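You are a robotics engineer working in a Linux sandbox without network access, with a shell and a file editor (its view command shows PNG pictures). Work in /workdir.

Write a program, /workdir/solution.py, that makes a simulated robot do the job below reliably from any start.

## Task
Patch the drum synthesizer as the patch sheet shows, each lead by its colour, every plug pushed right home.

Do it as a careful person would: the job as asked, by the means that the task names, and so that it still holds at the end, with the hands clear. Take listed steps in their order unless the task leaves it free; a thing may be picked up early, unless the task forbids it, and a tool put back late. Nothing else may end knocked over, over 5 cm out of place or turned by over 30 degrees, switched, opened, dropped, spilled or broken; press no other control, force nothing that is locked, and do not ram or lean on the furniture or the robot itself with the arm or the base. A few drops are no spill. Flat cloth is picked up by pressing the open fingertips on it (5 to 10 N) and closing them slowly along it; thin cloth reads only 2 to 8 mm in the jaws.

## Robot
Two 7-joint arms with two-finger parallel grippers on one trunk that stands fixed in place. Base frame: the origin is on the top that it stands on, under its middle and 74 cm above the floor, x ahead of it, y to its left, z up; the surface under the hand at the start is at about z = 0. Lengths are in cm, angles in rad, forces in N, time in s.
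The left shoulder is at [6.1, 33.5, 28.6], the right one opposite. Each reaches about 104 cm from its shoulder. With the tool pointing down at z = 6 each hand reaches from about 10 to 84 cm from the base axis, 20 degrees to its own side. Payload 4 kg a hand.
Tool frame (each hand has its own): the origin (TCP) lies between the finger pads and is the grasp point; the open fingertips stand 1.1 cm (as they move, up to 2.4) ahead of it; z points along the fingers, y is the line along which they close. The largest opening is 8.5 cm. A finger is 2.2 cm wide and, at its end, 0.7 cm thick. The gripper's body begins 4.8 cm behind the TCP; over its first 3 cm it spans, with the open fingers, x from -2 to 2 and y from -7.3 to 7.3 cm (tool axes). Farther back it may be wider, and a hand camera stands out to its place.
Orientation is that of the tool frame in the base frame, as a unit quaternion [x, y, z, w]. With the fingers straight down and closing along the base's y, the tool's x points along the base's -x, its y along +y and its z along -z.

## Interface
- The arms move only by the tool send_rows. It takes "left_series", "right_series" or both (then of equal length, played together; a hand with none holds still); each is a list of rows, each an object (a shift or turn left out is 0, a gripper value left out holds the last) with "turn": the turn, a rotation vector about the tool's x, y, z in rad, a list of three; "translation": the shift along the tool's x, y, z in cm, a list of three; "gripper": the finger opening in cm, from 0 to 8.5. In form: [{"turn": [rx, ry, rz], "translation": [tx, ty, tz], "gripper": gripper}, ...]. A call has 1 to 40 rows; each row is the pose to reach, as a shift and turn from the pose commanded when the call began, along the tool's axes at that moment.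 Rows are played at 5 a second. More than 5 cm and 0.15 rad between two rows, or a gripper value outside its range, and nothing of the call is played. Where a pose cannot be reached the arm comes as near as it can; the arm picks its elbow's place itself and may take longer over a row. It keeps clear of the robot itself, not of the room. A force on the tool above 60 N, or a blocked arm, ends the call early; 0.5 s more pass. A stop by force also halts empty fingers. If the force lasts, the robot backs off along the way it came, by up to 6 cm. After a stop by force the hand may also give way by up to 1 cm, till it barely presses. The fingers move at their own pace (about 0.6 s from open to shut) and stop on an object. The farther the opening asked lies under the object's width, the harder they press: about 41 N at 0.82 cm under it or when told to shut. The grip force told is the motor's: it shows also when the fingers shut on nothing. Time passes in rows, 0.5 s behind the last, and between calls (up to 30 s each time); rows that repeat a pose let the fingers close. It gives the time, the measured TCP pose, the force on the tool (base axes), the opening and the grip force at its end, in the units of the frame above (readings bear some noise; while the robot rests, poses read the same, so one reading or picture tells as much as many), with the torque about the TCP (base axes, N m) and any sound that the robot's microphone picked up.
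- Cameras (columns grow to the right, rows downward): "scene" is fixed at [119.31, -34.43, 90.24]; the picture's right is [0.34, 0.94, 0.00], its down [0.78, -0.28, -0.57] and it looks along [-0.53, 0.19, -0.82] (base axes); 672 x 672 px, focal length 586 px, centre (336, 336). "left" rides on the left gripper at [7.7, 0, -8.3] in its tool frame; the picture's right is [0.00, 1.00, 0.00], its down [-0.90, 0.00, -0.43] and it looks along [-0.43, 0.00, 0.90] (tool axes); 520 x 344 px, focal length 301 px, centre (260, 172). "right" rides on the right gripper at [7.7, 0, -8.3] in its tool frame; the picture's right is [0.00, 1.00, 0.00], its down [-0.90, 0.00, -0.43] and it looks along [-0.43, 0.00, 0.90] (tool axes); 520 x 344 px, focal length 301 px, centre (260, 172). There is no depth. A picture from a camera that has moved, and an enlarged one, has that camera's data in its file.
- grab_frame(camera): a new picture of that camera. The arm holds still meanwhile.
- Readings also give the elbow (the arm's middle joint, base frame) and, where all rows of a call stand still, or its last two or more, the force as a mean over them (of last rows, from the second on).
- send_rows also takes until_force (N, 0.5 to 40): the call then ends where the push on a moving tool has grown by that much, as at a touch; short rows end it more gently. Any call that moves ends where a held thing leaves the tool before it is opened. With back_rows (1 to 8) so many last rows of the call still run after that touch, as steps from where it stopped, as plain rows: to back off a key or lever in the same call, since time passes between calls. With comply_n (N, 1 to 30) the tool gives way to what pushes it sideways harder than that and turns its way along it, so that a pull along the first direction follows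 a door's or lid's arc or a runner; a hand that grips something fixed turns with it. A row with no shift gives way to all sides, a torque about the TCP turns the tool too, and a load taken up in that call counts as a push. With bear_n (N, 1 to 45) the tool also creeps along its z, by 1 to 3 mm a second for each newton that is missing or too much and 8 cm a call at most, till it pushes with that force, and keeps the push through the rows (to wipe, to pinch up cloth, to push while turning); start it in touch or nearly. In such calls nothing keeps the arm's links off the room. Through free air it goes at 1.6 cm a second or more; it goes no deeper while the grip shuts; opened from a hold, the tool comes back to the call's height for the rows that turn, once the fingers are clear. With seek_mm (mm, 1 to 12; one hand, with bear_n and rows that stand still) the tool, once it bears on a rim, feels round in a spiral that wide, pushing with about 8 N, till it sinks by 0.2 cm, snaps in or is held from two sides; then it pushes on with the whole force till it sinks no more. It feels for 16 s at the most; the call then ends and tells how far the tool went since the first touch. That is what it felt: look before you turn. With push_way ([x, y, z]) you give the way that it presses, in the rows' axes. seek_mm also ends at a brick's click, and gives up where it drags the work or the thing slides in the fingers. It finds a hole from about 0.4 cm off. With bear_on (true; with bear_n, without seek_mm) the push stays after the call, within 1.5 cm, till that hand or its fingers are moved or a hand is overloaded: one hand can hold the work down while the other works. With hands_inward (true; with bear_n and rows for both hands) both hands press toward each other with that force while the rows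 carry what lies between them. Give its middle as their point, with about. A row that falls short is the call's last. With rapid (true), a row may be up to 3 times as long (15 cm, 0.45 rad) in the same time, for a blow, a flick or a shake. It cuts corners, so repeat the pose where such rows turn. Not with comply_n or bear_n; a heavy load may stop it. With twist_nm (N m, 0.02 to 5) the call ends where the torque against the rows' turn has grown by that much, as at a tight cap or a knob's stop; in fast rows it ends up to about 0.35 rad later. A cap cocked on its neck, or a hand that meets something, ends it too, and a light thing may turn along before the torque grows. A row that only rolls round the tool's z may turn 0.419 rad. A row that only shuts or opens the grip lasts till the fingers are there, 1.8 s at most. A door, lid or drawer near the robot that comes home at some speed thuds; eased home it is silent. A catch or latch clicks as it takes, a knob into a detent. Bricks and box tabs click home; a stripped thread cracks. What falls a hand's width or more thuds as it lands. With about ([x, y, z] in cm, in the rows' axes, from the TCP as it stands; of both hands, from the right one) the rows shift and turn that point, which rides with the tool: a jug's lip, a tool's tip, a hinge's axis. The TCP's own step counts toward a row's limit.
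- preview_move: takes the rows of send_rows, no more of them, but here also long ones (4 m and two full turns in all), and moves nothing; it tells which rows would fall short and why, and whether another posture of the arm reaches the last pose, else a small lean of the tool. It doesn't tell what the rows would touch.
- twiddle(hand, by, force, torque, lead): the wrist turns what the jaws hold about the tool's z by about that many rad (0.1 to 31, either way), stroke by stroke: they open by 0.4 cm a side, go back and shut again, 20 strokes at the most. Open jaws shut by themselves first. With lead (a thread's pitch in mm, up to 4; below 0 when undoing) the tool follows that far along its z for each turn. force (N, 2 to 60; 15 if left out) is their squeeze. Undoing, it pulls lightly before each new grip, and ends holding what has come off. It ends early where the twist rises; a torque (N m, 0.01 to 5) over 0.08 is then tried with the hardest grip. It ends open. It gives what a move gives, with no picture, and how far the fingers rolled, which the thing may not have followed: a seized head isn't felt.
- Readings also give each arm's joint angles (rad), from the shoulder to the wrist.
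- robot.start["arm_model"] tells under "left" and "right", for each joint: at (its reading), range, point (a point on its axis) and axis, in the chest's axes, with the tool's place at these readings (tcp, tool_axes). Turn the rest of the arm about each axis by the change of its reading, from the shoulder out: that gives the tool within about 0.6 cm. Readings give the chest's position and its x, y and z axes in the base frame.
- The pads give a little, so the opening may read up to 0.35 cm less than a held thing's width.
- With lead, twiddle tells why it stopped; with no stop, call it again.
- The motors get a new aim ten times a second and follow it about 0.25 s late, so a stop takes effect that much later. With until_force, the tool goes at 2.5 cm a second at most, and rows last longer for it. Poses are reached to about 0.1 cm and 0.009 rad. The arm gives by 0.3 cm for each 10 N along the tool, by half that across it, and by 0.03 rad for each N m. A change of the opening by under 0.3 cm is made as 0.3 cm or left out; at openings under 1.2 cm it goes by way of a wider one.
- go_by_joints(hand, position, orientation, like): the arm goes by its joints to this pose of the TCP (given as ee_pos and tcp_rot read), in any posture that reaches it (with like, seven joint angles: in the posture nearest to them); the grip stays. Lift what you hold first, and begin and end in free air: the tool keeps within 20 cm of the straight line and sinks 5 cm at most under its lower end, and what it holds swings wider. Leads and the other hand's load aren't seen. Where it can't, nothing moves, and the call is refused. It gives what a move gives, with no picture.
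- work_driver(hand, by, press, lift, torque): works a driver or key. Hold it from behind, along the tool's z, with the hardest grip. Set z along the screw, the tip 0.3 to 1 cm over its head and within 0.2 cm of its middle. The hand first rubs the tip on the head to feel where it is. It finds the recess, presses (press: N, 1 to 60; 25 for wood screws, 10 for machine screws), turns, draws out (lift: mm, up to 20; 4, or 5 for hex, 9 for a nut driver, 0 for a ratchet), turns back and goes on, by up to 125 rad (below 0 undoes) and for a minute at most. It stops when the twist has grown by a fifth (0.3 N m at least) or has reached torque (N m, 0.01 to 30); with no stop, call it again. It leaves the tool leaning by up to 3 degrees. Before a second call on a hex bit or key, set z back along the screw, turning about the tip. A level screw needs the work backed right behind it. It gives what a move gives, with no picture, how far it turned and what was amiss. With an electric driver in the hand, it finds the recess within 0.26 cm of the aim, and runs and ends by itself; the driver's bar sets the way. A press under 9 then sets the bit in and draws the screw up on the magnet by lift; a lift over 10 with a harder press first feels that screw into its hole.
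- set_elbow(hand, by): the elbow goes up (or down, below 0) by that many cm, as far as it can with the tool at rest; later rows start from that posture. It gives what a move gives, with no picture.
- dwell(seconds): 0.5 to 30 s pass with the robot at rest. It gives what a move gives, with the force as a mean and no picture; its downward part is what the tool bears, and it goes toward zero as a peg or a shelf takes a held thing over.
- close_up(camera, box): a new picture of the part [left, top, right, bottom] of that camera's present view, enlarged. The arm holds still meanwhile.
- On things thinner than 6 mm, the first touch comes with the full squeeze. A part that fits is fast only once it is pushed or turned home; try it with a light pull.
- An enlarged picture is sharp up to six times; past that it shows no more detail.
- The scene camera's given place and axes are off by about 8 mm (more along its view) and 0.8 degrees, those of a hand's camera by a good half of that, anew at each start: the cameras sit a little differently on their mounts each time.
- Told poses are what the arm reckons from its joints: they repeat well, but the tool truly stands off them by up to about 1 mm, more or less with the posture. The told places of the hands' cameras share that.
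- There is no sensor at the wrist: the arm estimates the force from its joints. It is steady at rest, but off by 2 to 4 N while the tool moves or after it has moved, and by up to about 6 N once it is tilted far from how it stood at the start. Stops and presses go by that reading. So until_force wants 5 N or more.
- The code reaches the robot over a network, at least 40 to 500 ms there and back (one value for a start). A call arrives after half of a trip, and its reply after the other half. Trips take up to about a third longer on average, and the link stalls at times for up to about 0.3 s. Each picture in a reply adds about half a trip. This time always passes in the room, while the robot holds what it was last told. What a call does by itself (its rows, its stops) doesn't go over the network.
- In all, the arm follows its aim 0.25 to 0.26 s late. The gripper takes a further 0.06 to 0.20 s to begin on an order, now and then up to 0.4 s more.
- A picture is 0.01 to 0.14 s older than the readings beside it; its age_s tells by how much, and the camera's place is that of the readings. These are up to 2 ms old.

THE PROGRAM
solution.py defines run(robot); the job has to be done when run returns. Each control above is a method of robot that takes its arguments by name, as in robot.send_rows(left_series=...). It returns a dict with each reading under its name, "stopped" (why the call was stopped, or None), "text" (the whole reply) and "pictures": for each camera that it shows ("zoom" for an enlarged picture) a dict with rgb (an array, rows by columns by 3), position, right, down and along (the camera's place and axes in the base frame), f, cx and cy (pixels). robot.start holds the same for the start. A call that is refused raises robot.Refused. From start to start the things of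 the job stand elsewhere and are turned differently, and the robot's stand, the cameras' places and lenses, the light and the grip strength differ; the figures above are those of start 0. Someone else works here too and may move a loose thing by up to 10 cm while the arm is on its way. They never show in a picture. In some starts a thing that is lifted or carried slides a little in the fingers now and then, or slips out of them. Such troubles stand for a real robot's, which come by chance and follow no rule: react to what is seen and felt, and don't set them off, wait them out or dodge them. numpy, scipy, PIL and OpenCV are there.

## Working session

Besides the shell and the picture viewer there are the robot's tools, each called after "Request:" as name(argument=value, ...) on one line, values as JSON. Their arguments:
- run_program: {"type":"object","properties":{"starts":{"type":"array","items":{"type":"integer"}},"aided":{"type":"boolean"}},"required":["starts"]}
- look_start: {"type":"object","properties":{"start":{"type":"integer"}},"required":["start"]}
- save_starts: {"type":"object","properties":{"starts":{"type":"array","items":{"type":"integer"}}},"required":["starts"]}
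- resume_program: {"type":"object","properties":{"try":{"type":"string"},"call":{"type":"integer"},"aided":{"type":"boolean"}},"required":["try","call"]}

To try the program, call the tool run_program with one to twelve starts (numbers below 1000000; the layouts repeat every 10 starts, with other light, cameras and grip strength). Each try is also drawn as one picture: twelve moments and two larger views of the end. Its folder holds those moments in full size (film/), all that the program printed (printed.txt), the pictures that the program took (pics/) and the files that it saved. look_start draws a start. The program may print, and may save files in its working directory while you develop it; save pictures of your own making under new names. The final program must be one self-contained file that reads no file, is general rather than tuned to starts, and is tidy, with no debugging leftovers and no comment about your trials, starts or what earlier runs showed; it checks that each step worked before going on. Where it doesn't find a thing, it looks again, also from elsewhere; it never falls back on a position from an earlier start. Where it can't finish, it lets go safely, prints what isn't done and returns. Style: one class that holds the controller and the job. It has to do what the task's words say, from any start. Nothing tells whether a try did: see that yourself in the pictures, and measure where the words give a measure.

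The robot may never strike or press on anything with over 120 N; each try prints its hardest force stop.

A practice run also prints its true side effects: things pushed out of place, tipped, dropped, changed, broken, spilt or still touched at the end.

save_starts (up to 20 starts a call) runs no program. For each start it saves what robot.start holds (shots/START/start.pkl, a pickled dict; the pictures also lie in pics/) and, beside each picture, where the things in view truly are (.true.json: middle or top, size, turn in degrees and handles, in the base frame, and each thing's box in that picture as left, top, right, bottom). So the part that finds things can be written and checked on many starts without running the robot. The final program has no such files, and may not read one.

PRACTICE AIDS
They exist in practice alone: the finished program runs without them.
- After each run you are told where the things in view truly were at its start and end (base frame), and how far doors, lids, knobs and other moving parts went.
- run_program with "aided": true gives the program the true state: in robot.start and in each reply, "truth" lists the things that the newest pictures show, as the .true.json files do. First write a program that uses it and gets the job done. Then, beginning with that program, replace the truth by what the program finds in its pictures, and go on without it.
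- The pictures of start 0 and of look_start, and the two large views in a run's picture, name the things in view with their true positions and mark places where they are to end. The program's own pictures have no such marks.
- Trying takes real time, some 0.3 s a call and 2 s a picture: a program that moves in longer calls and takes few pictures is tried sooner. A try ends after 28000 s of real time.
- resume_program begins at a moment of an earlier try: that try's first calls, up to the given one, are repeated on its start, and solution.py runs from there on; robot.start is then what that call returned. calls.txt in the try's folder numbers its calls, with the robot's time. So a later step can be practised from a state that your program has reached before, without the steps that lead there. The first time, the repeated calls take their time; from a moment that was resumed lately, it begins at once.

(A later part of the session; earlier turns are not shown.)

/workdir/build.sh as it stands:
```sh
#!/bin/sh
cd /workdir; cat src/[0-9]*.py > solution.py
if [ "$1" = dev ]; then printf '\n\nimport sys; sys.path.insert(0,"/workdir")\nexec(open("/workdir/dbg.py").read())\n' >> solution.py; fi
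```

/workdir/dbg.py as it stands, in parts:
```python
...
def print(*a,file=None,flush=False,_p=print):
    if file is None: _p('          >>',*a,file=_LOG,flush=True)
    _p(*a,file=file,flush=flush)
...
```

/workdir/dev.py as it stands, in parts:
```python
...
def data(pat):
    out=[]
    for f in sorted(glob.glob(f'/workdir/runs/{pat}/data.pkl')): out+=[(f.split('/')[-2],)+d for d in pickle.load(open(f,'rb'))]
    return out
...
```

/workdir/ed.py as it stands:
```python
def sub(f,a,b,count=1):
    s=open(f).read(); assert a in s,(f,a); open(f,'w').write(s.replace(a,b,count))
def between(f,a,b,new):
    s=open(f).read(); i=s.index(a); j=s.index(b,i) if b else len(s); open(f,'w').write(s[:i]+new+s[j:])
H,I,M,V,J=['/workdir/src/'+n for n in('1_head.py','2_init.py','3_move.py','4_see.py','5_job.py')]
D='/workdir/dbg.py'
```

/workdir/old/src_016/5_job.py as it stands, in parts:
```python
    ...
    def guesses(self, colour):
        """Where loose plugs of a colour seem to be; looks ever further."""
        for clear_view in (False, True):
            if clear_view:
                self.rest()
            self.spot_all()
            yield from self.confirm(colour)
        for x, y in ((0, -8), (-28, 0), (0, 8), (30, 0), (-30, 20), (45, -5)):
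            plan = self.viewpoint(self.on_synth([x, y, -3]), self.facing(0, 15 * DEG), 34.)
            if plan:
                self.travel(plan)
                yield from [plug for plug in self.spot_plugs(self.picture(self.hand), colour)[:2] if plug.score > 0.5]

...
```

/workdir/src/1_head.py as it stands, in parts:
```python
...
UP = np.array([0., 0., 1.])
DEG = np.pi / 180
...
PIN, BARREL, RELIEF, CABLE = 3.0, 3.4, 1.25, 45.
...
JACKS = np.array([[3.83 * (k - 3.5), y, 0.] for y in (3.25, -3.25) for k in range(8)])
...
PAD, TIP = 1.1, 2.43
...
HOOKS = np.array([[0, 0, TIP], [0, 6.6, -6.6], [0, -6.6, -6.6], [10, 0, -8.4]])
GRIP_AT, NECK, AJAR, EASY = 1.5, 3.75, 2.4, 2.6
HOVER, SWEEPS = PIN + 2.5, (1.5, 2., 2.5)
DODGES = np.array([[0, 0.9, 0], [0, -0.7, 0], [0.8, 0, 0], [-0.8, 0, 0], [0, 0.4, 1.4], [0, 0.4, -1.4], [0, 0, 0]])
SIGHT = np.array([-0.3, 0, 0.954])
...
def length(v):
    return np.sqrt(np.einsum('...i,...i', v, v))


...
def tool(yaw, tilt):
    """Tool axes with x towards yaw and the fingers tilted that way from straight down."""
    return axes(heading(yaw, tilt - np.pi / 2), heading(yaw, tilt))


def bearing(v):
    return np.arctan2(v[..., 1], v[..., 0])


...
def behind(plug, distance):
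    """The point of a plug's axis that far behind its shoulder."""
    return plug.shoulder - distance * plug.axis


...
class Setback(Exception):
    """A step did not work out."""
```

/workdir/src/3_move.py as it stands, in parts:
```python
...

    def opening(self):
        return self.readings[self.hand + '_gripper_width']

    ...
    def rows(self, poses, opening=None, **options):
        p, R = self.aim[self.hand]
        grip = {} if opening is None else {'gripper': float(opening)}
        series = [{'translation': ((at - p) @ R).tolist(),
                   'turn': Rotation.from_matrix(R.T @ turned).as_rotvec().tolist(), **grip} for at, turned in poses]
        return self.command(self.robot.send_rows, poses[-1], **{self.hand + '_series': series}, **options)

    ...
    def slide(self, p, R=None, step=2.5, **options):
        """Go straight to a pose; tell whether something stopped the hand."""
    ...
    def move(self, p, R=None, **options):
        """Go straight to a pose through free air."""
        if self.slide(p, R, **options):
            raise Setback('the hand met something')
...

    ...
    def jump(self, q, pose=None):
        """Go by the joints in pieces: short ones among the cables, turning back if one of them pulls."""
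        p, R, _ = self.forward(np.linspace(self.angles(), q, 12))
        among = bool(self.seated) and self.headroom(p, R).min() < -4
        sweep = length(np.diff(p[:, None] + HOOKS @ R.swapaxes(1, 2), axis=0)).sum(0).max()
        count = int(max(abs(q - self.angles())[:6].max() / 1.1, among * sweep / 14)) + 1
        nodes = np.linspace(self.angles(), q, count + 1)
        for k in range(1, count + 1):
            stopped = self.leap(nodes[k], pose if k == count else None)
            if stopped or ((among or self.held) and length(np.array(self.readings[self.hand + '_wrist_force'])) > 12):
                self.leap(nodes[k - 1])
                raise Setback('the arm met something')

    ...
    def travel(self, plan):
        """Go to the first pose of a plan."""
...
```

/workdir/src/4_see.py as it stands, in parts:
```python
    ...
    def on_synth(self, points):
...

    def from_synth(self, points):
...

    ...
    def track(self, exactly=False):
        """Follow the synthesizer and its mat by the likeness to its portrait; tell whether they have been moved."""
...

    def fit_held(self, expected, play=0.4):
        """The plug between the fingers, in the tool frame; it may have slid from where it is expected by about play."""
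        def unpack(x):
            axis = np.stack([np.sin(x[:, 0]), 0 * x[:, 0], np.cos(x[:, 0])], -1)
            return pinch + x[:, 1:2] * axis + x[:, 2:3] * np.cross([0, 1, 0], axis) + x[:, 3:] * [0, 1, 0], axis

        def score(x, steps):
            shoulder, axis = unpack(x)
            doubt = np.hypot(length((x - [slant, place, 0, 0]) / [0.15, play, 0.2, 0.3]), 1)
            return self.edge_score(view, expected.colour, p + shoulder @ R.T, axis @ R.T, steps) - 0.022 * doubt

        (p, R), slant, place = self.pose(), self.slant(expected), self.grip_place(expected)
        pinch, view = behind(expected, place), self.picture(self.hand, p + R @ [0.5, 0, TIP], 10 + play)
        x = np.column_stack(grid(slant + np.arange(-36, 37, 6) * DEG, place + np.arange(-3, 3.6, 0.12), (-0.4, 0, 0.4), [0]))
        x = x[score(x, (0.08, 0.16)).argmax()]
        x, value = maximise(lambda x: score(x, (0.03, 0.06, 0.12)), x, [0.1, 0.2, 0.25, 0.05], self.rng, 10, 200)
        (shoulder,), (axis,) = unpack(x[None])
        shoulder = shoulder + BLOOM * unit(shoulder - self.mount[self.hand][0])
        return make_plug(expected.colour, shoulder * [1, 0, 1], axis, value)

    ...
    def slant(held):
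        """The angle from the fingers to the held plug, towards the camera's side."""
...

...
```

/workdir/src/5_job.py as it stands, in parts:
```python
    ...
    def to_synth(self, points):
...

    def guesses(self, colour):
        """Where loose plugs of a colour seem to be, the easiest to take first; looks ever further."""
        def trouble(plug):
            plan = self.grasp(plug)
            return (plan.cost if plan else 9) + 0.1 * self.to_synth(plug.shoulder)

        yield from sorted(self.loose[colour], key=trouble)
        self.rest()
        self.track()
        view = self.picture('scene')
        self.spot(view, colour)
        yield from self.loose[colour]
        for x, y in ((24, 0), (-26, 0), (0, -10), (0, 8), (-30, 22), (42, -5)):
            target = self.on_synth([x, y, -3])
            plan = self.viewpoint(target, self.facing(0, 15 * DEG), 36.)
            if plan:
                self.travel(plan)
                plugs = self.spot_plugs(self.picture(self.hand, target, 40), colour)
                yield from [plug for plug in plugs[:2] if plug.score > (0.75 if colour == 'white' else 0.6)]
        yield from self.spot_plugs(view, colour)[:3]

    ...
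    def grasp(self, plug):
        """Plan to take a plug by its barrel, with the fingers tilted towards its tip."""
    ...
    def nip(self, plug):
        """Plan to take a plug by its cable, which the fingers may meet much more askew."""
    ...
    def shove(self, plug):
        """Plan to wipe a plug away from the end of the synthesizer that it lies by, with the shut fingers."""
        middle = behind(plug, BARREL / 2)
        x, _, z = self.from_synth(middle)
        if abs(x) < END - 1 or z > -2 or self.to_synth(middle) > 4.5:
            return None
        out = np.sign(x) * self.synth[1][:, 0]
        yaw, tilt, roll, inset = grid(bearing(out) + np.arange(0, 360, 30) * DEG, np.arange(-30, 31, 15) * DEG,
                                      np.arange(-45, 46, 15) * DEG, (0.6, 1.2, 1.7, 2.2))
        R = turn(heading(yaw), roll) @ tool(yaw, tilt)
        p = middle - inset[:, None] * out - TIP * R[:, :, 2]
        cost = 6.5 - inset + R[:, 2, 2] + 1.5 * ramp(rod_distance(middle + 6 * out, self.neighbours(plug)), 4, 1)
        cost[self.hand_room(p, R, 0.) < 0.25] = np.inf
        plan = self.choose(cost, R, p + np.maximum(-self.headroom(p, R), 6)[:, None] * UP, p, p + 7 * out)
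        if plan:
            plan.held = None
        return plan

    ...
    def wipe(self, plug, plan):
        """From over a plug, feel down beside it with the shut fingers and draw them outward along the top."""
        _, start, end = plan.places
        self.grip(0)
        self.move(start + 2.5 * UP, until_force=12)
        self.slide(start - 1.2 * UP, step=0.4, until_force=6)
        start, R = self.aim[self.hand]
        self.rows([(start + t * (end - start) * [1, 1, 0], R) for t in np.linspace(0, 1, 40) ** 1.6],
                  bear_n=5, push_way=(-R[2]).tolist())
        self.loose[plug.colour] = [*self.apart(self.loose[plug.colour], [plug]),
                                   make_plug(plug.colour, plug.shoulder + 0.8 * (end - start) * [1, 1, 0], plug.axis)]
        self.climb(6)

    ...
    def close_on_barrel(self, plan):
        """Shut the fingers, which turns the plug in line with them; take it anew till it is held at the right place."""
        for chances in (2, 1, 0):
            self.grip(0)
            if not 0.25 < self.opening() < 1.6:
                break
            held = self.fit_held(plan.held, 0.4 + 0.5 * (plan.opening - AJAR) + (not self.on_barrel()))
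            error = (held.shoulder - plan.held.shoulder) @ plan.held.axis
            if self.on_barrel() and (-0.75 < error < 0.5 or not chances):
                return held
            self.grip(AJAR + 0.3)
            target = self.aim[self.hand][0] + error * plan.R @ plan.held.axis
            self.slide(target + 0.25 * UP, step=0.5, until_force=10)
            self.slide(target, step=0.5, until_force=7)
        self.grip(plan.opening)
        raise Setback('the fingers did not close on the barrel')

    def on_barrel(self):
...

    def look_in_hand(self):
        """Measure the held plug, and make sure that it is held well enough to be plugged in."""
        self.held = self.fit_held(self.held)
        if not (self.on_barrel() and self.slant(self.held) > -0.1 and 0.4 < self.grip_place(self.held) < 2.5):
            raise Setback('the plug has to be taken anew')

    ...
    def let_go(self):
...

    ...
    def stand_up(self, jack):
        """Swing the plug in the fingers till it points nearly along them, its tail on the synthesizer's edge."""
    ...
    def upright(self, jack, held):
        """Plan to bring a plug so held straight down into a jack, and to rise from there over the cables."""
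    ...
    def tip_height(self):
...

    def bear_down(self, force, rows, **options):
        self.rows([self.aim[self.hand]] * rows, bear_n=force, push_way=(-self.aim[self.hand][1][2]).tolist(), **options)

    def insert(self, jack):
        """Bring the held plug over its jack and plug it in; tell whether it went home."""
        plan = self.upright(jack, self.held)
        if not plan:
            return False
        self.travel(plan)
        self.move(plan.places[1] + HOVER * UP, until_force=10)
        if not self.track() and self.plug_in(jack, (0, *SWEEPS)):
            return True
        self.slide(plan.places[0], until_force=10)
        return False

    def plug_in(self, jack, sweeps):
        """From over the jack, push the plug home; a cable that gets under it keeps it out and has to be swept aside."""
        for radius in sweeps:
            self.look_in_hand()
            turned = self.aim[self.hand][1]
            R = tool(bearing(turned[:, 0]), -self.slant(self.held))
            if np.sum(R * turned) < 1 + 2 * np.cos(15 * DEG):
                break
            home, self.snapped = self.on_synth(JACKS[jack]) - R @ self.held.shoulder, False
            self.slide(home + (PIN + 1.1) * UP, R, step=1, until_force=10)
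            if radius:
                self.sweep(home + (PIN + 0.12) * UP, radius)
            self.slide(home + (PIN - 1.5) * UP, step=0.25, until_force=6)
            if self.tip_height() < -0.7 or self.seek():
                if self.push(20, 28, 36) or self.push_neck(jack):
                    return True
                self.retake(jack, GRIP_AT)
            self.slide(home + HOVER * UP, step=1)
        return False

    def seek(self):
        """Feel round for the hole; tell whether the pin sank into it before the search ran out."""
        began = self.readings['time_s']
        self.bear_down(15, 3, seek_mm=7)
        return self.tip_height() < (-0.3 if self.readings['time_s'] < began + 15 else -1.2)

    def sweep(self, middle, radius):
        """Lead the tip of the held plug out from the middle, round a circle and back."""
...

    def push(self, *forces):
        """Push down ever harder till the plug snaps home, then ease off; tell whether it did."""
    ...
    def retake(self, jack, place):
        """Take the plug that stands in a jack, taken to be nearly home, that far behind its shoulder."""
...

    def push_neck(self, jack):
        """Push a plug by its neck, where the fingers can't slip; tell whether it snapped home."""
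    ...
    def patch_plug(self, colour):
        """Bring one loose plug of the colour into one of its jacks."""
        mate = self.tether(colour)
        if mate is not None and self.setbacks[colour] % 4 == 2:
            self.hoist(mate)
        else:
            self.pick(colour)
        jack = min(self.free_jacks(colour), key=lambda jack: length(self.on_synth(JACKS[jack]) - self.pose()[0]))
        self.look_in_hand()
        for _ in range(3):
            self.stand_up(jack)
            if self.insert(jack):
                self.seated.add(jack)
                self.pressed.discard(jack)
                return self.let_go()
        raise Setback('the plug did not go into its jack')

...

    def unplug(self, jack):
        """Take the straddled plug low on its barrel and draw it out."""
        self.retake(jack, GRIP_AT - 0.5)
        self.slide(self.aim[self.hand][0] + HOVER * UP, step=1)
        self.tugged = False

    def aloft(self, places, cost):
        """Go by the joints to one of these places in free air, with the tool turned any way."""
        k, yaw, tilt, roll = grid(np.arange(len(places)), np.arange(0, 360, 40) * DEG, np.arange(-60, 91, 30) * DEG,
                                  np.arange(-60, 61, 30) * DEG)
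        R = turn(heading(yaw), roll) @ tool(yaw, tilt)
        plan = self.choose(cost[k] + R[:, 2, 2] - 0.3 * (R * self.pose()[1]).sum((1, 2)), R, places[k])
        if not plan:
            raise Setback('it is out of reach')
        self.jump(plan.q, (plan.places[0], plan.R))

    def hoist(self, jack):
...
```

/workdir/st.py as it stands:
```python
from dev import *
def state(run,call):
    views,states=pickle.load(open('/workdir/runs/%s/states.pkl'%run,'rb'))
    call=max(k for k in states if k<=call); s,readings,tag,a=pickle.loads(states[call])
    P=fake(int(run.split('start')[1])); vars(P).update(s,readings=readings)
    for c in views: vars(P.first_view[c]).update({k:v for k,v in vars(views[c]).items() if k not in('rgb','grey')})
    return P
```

View /tmp/m.png

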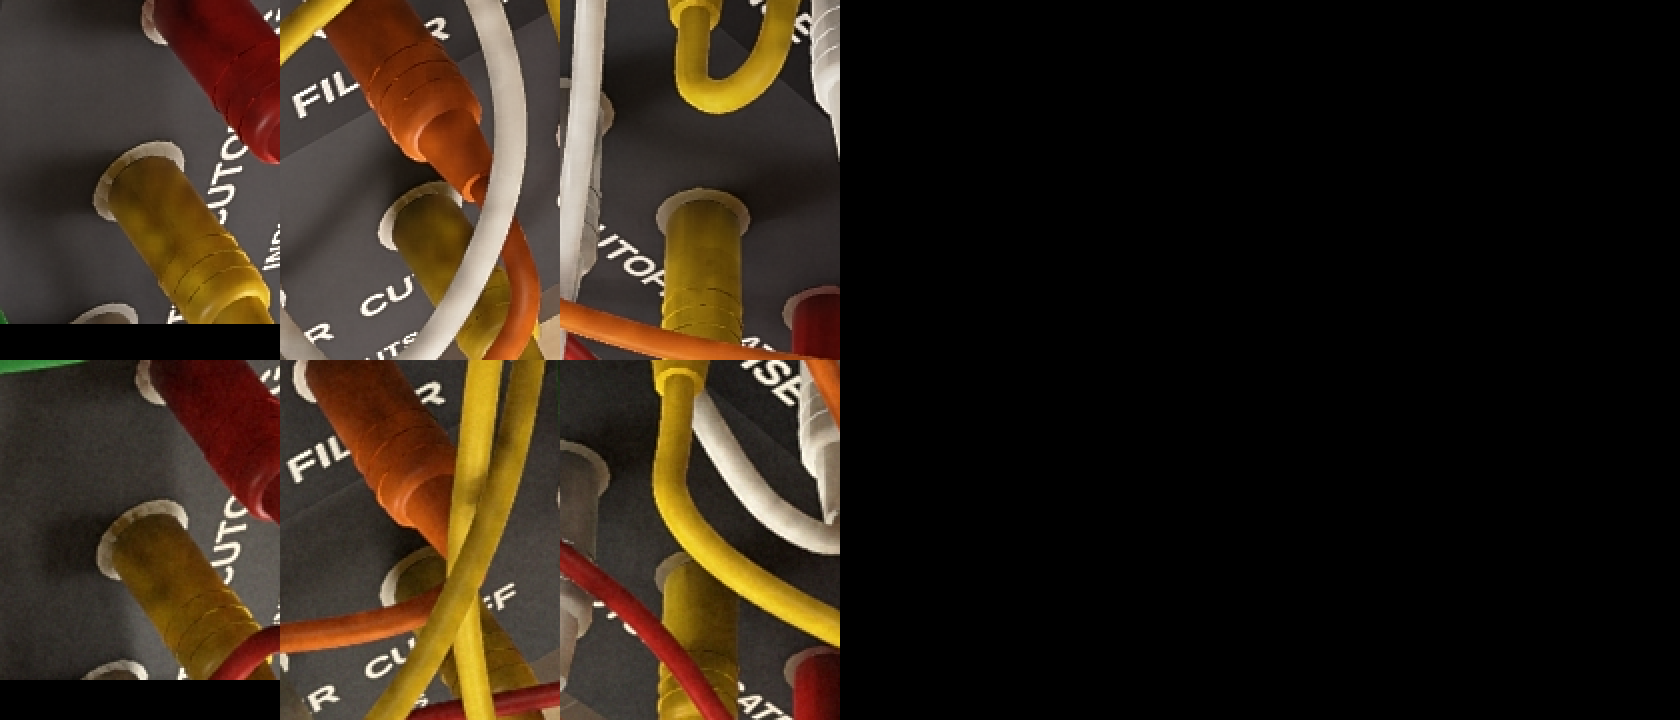

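```bash
cd /workdir && python3 - <<'E'
from ed import *
sub(V,'''    def fit_held(self, expected, play=0.4):
        """The plug between the fingers, in the tool frame; it may have slid from where it is expected by about play."""''',
'''    def fit_held(self, expected, play):
        """The plug between the fingers, in the tool frame; play is how far it may have turned, slid and moved aside."""''')
sub(V,"/ [0.15, play, 0.2, 0.3]), 1)","/ [*play, 0.3]), 1)")
sub(V,"p + R @ [0.5, 0, TIP], 10 + play)","p + R @ [0.5, 0, TIP], 10 + play[1])")
sub(V,"x, [0.1, 0.2, 0.25, 0.05], self.rng, 10, 200)","x, [0.1, 0.2, play[2], 0.05], self.rng, 10, 200)")
sub(H,"GRIP_AT, NECK, AJAR, EASY = 1.5, 3.75, 2.4, 2.6\n","GRIP_AT, NECK, AJAR, EASY = 1.5, 3.75, 2.4, 2.6\nROUGH, CLOSE = np.array([0.15, 0.4, 0.2]), np.array([0.045, 0.2, 0.07])  # the play of a held plug\n")
sub(J,"held = self.fit_held(plan.held, 0.4 + 0.5 * (plan.opening - AJAR) + (not self.on_barrel()))",
      "held = self.fit_held(plan.held, ROUGH + [0, 0.5 * (plan.opening - AJAR) + (not self.on_barrel()), 0])")
sub(J,"def look_in_hand(self):","def look_in_hand(self, play=ROUGH):")
sub(J,"self.held = self.fit_held(self.held)","self.held = self.fit_held(self.held, play)")
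between(J,"    def bear_down(","    def seek(",'''    def bear_down(self, force, rows, **options):
        """Press straight down. A plug that gives way all at once without a snap has toppled in the fingers."""
        before = self.tip_height()
        self.rows([self.aim[self.hand]] * rows, bear_n=force, push_way=(-self.aim[self.hand][1][2]).tolist(), **options)
        if before > 0.6 - PIN and self.tip_height() < -0.15 - PIN and self.on_barrel() and not self.snapped:
            self.bear_down(2, 7)
            raise Setback('the plug toppled')

    def insert(self, jack, sweeps):
        """Bring the held plug over its jack and plug it in; tell whether it went home."""
        plan = self.upright(jack, self.held)
        if not plan:
            return False
        self.travel(plan)
        self.move(plan.places[1] + HOVER * UP, until_force=10)
        if not self.track() and self.plug_in(jack, sweeps):
            return True
        self.slide(plan.places[0], until_force=10)
        return False

    def plug_in(self, jack, sweeps):
        """From over the jack, push the plug home; a cable that gets under it keeps it out and has to be swept aside."""
        for radius in sweeps:
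            self.look_in_hand(CLOSE)
            turned = self.aim[self.hand][1]
            R = tool(bearing(turned[:, 0]), -self.slant(self.held))
            if np.sum(R * turned) < 1 + 2 * np.cos(15 * DEG):
                break
            home, self.snapped = self.on_synth(JACKS[jack]) - R @ self.held.shoulder, False
            self.slide(home + (PIN + 1.1) * UP, R, step=1, until_force=10)
            if radius:
                self.sweep(home + (PIN + 0.12) * UP, radius)
            self.slide(home + (PIN - 1.5) * UP, step=0.25, until_force=6)
            found = self.tip_height() < -0.7 or self.seek()
            if found:
                if self.push(20, 28, 36) or self.push_neck(jack):
                    return True
                self.retake(jack, GRIP_AT)
            self.slide(home + HOVER * UP, step=1)
            if not found:
                break
        return False

''')
sub(J,'''        for _ in range(3):
            self.stand_up(jack)
            if self.insert(jack):''','''        for sweeps in ((0, *SWEEPS), SWEEPS, SWEEPS[::-1], SWEEPS):
            self.stand_up(jack)
            if self.insert(jack, sweeps):''')
between(J,"    def unplug(","    def aloft(",'''    def unplug(self, jack):
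        """Draw out the straddled plug. One that sits so tight that it lifts the synthesizer is set back and left."""
        self.retake(jack, GRIP_AT - 0.5)
        start, unloaded, self.tugged = self.aim[self.hand][0], self.force(), False
        if self.on_barrel():
            self.slide(start + (PIN + 0.7) * UP, step=0.8)
            if self.tugged or unloaded[2] - self.force()[2] < 8:
                self.tugged = False
                self.slide(start + HOVER * UP, step=1)
                return
            self.slide(start, step=0.4)
        self.seated.add(jack)
        self.let_go()
        raise Setback('its plug cannot be drawn out')

''')
sub(M,'''    def opening(self):''','''    def force(self):
        return np.array(self.readings[self.hand + '_wrist_force'], float)

    def opening(self):''')
sub(M,"length(np.array(self.readings[self.hand + '_wrist_force'])) > 12","length(self.force()) > 12")
sub(J,'''        """Where loose plugs of a colour seem to be, the easiest to take first; looks ever further."""
        def trouble(plug):
            plan = self.grasp(plug)
            return (plan.cost if plan else 9) + 0.1 * self.to_synth(plug.shoulder)
''','''        """Where loose plugs of a colour seem to be; looks ever further.

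        The plug nearer to the synthesizer comes first if it can be taken, as its mate gets dragged that way.
        """
        def trouble(plug):
            plan = self.grasp(plug)
            return 2 * max((plan.cost if plan else 9) - 2, 0) + 0.3 * self.to_synth(plug.shoulder)
''')
sub(J,"p, p + 7 * out)","p, p + 5 * out)")
sub(J,"middle + 6 * out","middle + 4 * out")
sub(J,"plug.shoulder + 0.8 * (end - start) * [1, 1, 0]","plug.shoulder + 0.5 * (end - start) * [1, 1, 0]")
sub(J,"np.linspace(0, 1, 40) ** 1.6","np.linspace(0, 1, 40) ** 1.3")
E
grep -n "fit_held\|snapped" src/*.py | cut -c1-150; ./build.sh dev; cat > t46.py <<'E'
from st import *
for r,c in (('032_start62',62),('032_start62',77),('032_start66',64),('032_start67',64),('024_start52',651),('024_start51',27)):
    L=[d for d in data(r) if d[1]=='lying' and d[3] is not None]; calls=[int(l.split()[0]) for l in open(f'runs/{r}/log.txt') if ' examine [' in l]
    d=next(d for d,k in zip(L,calls) if k>=c); P=state(r,c); p=d[3]; P.setbacks[p.colour]=0
    g,n,w=P.grasp(p),P.nip(p),P.shove(p); f=lambda x:'%.1f'%x.cost if x else '-'
    print(r,c,p.colour,P.from_synth(p.shoulder).round(1),'g',f(g),'n',f(n),'w',f(w),'' if not w else 'inset %.1f z %s'%(length((w.places[1]+TIP*w.R[:,2]-behind(p,1.7))),(w.R[:,2]@P.synth[1]).round(2)))
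E
timeout 300 python3 t46.py
```

```text
src/2_init.py:18:        self.snapped = self.tugged = False
src/3_move.py:23:        self.snapped |= 'snap' in heard
src/3_move.py:25:        if self.held and self.opening() < 0.1 and not self.snapped:
src/4_see.py:360:    def fit_held(self, expected, play):
src/5_job.py:296:            held = self.fit_held(plan.held, ROUGH + [0, 0.5 * (plan.opening - AJAR) + (not self.on_barrel()), 0])
src/5_job.py:312:        self.held = self.fit_held(self.held, play)
src/5_job.py:357:        self.held, self.snapped = None, False
src/5_job.py:417:        if before > 0.6 - PIN and self.tip_height() < -0.15 - PIN and self.on_barrel() and not self.snapped:
src/5_job.py:441:            home, self.snapped = self.on_synth(JACKS[jack]) - R @ self.held.shoulder, False
src/5_job.py:474:            if self.snapped:
src/5_job.py:478:        return self.snapped
src/5_job.py:489:        """Push a plug by its neck, where the fingers can't slip; tell whether it snapped home."""
src/5_job.py:495:        return self.snapped
032_start62 62 red [-21.2  -3.9  -6. ] g - n 5.3 w 5.8 inset 1.7 z [ 0.32 -0.44 -0.84]
032_start62 77 red [-21.4  -3.8  -6. ] g 3.9 n - w 5.5 inset 2.2 z [ 0.26 -0.25 -0.93]
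032_start66 64 red [-20.6  -4.1  -6. ] g - n 5.5 w 4.2 inset 1.7 z [ 0.26 -0.25 -0.93]
032_start67 64 red [-20.9  -2.1  -6.1] g - n 4.9 w 4.4 inset 1.7 z [ 0.26 -0.48 -0.84]
024_start52 651 red [-20.9  -3.6  -6. ] g - n - w 5.2 inset 1.2 z [ 0.26 -0.68 -0.68]
024_start51 27 red [-21.4   5.4  -6.2] g - n 3.1 w - 
```

```bash
cd /workdir && wc -l src/*.py && cat src/1_head.py src/2_init.py
```

```text
  202 src/1_head.py
   20 src/2_init.py
  298 src/3_move.py
  409 src/4_see.py
  695 src/5_job.py
 1624 total
"""Patch the drum synthesizer as its patch sheet shows.

Each plug is picked up by its barrel, stood up in the fingers against the synthesizer's front
edge, measured there with the hand camera and pushed into its jack until it snaps home.
Lengths are in cm and angles in rad. A pose is a pair (position, axes as columns).
"""
from types import SimpleNamespace

import cv2
import numpy as np
from scipy.optimize import least_squares
from scipy.spatial.transform import Rotation

HANDS = ('left', 'right')
UP = np.array([0., 0., 1.])
DEG = np.pi / 180

# A plug, from its shoulder (where the pin leaves the barrel), and its cable.
PIN, BARREL, RELIEF, CABLE = 3.0, 3.4, 1.25, 45.
RADIUS, LYING, THIN = 0.7, 0.67, 0.22
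# Points on one side of its outline: behind the shoulder, to the side, round the end; outward to the side, ahead.
REAR_OUTLINE = np.array([*((s, RADIUS, 0, 1, 0) for s in (0.3, 0.7, 1.2, 1.8, 2.4, 3.0)),
                         (3.85, 0.45, 0, 1, 0), (4.15, 0.4, 0, 1, 0), (4.45, 0.36, 0, 1, 0),
                         (3.38, 0.57, -0.34, 0.3, -0.95), (3.36, 0.62, -0.26, 0.4, -0.9), (4.65, 0.28, -0.19, 0.3, -0.95)])
BODY_OUTLINE = np.array([*REAR_OUTLINE, (0.02, 0.4, 0.5, 0.1, 1), (0.02, 0.46, 0.44, 0.1, 1), (0.02, 0.52, 0.37, 0.2, 1)])
PLUG_OUTLINE = np.array([*BODY_OUTLINE, (-0.8, 0.32, 0, 1, 0), (-1.7, 0.32, 0, 1, 0), (-2.4, 0.32, 0, 1, 0),
                         (-2.95, 0.04, 0.18, 0, 1), (-2.95, 0.12, 0.14, 0.2, 1)])
BLOOM = 0.07  # blur makes a held plug look that much nearer
HUES = {'red': 2., 'orange': 25., 'yellow': 50., 'green': 132., 'blue': 220.}
COLOURS = (*HUES, 'white')

# The synthesizer, from the middle of its jacks: x along the rows, y to the back, z up.
JACKS = np.array([[3.83 * (k - 3.5), y, 0.] for y in (3.25, -3.25) for k in range(8)])
GAPS = np.arange(-0.8, 2.6, 0.05)  # heights of a plug's shoulder over the panel that are tried
FRONT, BACK, END, HEIGHT, MAT = -7.87, 11.2, 17.2, 5.6, 1.1
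MAT_SIZE = np.array([68., 36.])
SYNTH_PARTS = (((-END, FRONT, -9), (END, BACK, 0)), ((-6, 7.3, 0), (14.5, 9.9, 2)),
               ((-END, FRONT - 0.4, -9), (1.4 - END, BACK, 0.4)), ((END - 1.4, FRONT - 0.4, -9), (END, BACK, 0.4)))
CORNERS = np.array([(x, y, 0.4) for x in (-END, END) for y in (FRONT - 0.4, BACK)])

# The sheet, from the middle of its foot: x to the right, y up the paper.
SHEET_SIZE, SHEET_LEAN = np.array([42., 29.7]), 32 * DEG
MARKS = np.array([[4.84 * (k - 3.5), y] for y in (21.85, 14.15) for k in range(8)])

# The gripper, in the tool frame. Sections of the fingers: z, half width in x, thickness in y.
PAD, TIP = 1.1, 2.43
SECTIONS = ((TIP, PAD, 0.68), (1.75, PAD, 1.35), (0.7, PAD, 1.35), (-0.4, PAD, 1.35), (-1.5, 1.4, 1.45),
            (-2.1, 1.4, 2.85), (-3.6, 1.75, 3.9), (-5.1, 1.75, 4.9), (-6.6, 1.75, 5.95), (-8.4, 2., 5.95))
BALLS = np.array([[0, 0, -6.8, 2], [0, 0, -12.5, 4.3], [0, 0, -17, 4.8], [0, 0, -22, 4.8], [-3.7, 0, -10.3, 2.6],
                  [8.2, 0, -10, 2.2], [5.5, 2.2, -15.4, 3.2], [5.5, -2.2, -15.4, 3.2]])
HOOKS = np.array([[0, 0, TIP], [0, 6.6, -6.6], [0, -6.6, -6.6], [10, 0, -8.4]])
GRIP_AT, NECK, AJAR, EASY = 1.5, 3.75, 2.4, 2.6
ROUGH, CLOSE = np.array([0.15, 0.4, 0.2]), np.array([0.045, 0.2, 0.07])  # the play of a held plug
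HOVER, SWEEPS = PIN + 2.5, (1.5, 2., 2.5)
DODGES = np.array([[0, 0.9, 0], [0, -0.7, 0], [0.8, 0, 0], [-0.8, 0, 0], [0, 0.4, 1.4], [0, 0.4, -1.4], [0, 0, 0]])
SIGHT = np.array([-0.3, 0, 0.954])
REST = -0.12, 0, 1.35, 0, 1.95


def unit(v):
    v = np.asarray(v, float)
    return v / np.maximum(np.linalg.norm(v, axis=-1, keepdims=True), 1e-9)


def length(v):
    return np.sqrt(np.einsum('...i,...i', v, v))


def dot(a, b):
    return (a * b).sum(-1, keepdims=True)


def apply(R, v):
    return (R @ np.asarray(v, float)[..., None])[..., 0]


def turn(axis, angle):
    """Rotation matrices about unit axes."""
    K = np.cross(np.eye(3), np.asarray(axis, float)[..., None, :])
    angle = np.asarray(angle, float)[..., None, None]
    return np.eye(3) + np.sin(angle) * K + (1 - np.cos(angle)) * (K @ K)


def heading(yaw, pitch=0.):
    yaw, pitch = np.broadcast_arrays(yaw, pitch)
    return np.stack([np.cos(yaw) * np.cos(pitch), np.sin(yaw) * np.cos(pitch), np.sin(pitch)], -1)


def axes(z, x):
    """The frame with this z whose x is as near to the given one as can be."""
    z, x = np.broadcast_arrays(unit(z), x)
    x = unit(x - z * dot(x, z))
    return np.stack([x, np.cross(z, x), z], -1)


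def tool(yaw, tilt):
    """Tool axes with x towards yaw and the fingers tilted that way from straight down."""
    return axes(heading(yaw, tilt - np.pi / 2), heading(yaw, tilt))


def bearing(v):
    return np.arctan2(v[..., 1], v[..., 0])


def grid(*values):
    return [g.ravel() for g in np.meshgrid(*values, indexing='ij')]


def ramp(x, low, high):
    return np.clip((x - low) / (high - low), 0, 1)


def box_distance(points, low, high):
    out = np.maximum(np.asarray(low) - points, points - np.asarray(high))
    return length(np.maximum(out, 0)) + np.minimum(out.max(-1), 0)


def rod_distance(points, rods):
    """The distance to the nearest of some rods, each given by its two ends and its radius."""
    nearest = np.full(points.shape[:-1], np.inf)
    for a, b, radius in rods:
        along = np.clip((points - a) @ (b - a) / np.sum((b - a) ** 2), 0, 1)
        nearest = np.minimum(nearest, length(points - a - along[..., None] * (b - a)) - radius)
    return nearest


def project(view, points):
    d = (points - view.at) @ view.axes
    return view.centre + view.f * d[..., :2] / np.maximum(d[..., 2:], 0.1)


def rays(view, pixels):
    d = (np.asarray(pixels, float) - view.centre) / view.f
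    return unit(d @ view.axes[:, :2].T + view.axes[:, 2])


def at_height(view, pixels, z):
    ray = rays(view, pixels)
    return view.at + ray * (z - view.at[2]) / np.minimum(ray[..., 2:], -0.05)


def in_view(view, points, margin=0.):
    pixels = project(view, points)
    return np.all((pixels > margin) & (pixels < np.array(view.rgb.shape[1::-1]) - margin), -1)


def sample(image, pixels):
    flat = (pixels.reshape(len(pixels), -1, 2) - 0.5).astype(np.float32)
    values = cv2.remap(image, flat, None, cv2.INTER_LINEAR, borderMode=cv2.BORDER_REPLICATE)
    return values.reshape(pixels.shape[:-1] + image.shape[2:])


def flatten(view, image, middle, right, down, size, scale):
    """The image as it lies on a rectangle in space, at scale pixels a cm."""
    shape = np.round(np.asarray(size) * scale).astype(int)
    corner = middle - right * (shape[0] - 1) / 2 / scale - down * (shape[1] - 1) / 2 / scale
    lens = np.array([[view.f, 0, view.centre[0] - 0.5], [0, view.f, view.centre[1] - 0.5], [0, 0, 1]])
    warp = lens @ view.axes.T @ np.column_stack([right / scale, down / scale, corner - view.at])
    return cv2.warpPerspective(image, warp, tuple(shape), flags=cv2.INTER_LINEAR | cv2.WARP_INVERSE_MAP,
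                               borderMode=cv2.BORDER_REPLICATE)


def blur(image, sigma):
    return cv2.GaussianBlur(image, (0, 0), max(sigma, 0.3))


def peak(image):
    """The highest value and its place (column, row), to a fraction of a pixel."""
    row, col = np.unravel_index(image[1:-1, 1:-1].argmax(), np.subtract(image.shape, 2))
    near = image[row:row + 3, col:col + 3]
    shift = [np.clip((c - a) / max(4 * b - 2 * a - 2 * c, 1e-9), -0.5, 0.5) for a, b, c in (near[1], near[:, 1])]
    return near[1, 1], np.array([col, row]) + 1 + shift


def maximise(score, start, spread, rng, rounds=12, tries=300):
    """Cross-entropy search; score takes one candidate a row."""
    best, mean, cov = np.array(start, float), np.array(start, float), np.diag(np.square(spread))
    for _ in range(rounds):
        candidates = np.vstack([best, rng.multivariate_normal(mean, cov, tries)])
        values = score(candidates)
        elite = candidates[np.argsort(-values)[:tries // 10]]
        best, mean, cov = elite[0], elite.mean(0), 0.25 * cov + np.cov(elite.T)
    return best, values.max()


def make_plug(colour, shoulder, axis, score=0.):
    return SimpleNamespace(colour=colour, shoulder=shoulder, axis=axis, score=score)


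def behind(plug, distance):
    """The point of a plug's axis that far behind its shoulder."""
    return plug.shoulder - distance * plug.axis


def reversed_plug(plug):
    return make_plug(plug.colour, behind(plug, BARREL), -plug.axis, plug.score)


class Setback(Exception):
    """A step did not work out."""


class Patcher:
    """The controller of both arms, and the job."""

    def __init__(self, robot):
        self.robot, self.readings = robot, robot.start
        self.rng = np.random.default_rng(0)
        self.arms = {hand: self.read_arm(hand) for hand in HANDS}
        self.aim = {hand: self.pose(hand) for hand in HANDS}
        self.hand, self.held, self.anchor = HANDS[0], None, None
        self.mount_error = {camera: np.zeros(6) for camera in ('scene', *HANDS)}
        self.first_view = {camera: self.make_view(camera, raw) for camera, raw in robot.start['pictures'].items()}
        self.mount = {}
        for hand in HANDS:
            (p, R), (at, turned) = self.pose(hand), self.first_view[hand].told
            self.mount[hand] = R.T @ (at - p), R.T @ turned
        self.synth = self.mat = self.sheet = self.portrait = None
        self.patch, self.seated, self.pressed, self.proud = {}, set(), set(), set()
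        self.snapped = self.tugged = False
        self.loose = {colour: [] for colour in COLOURS}
        self.setbacks = dict.fromkeys(COLOURS, 0)
```

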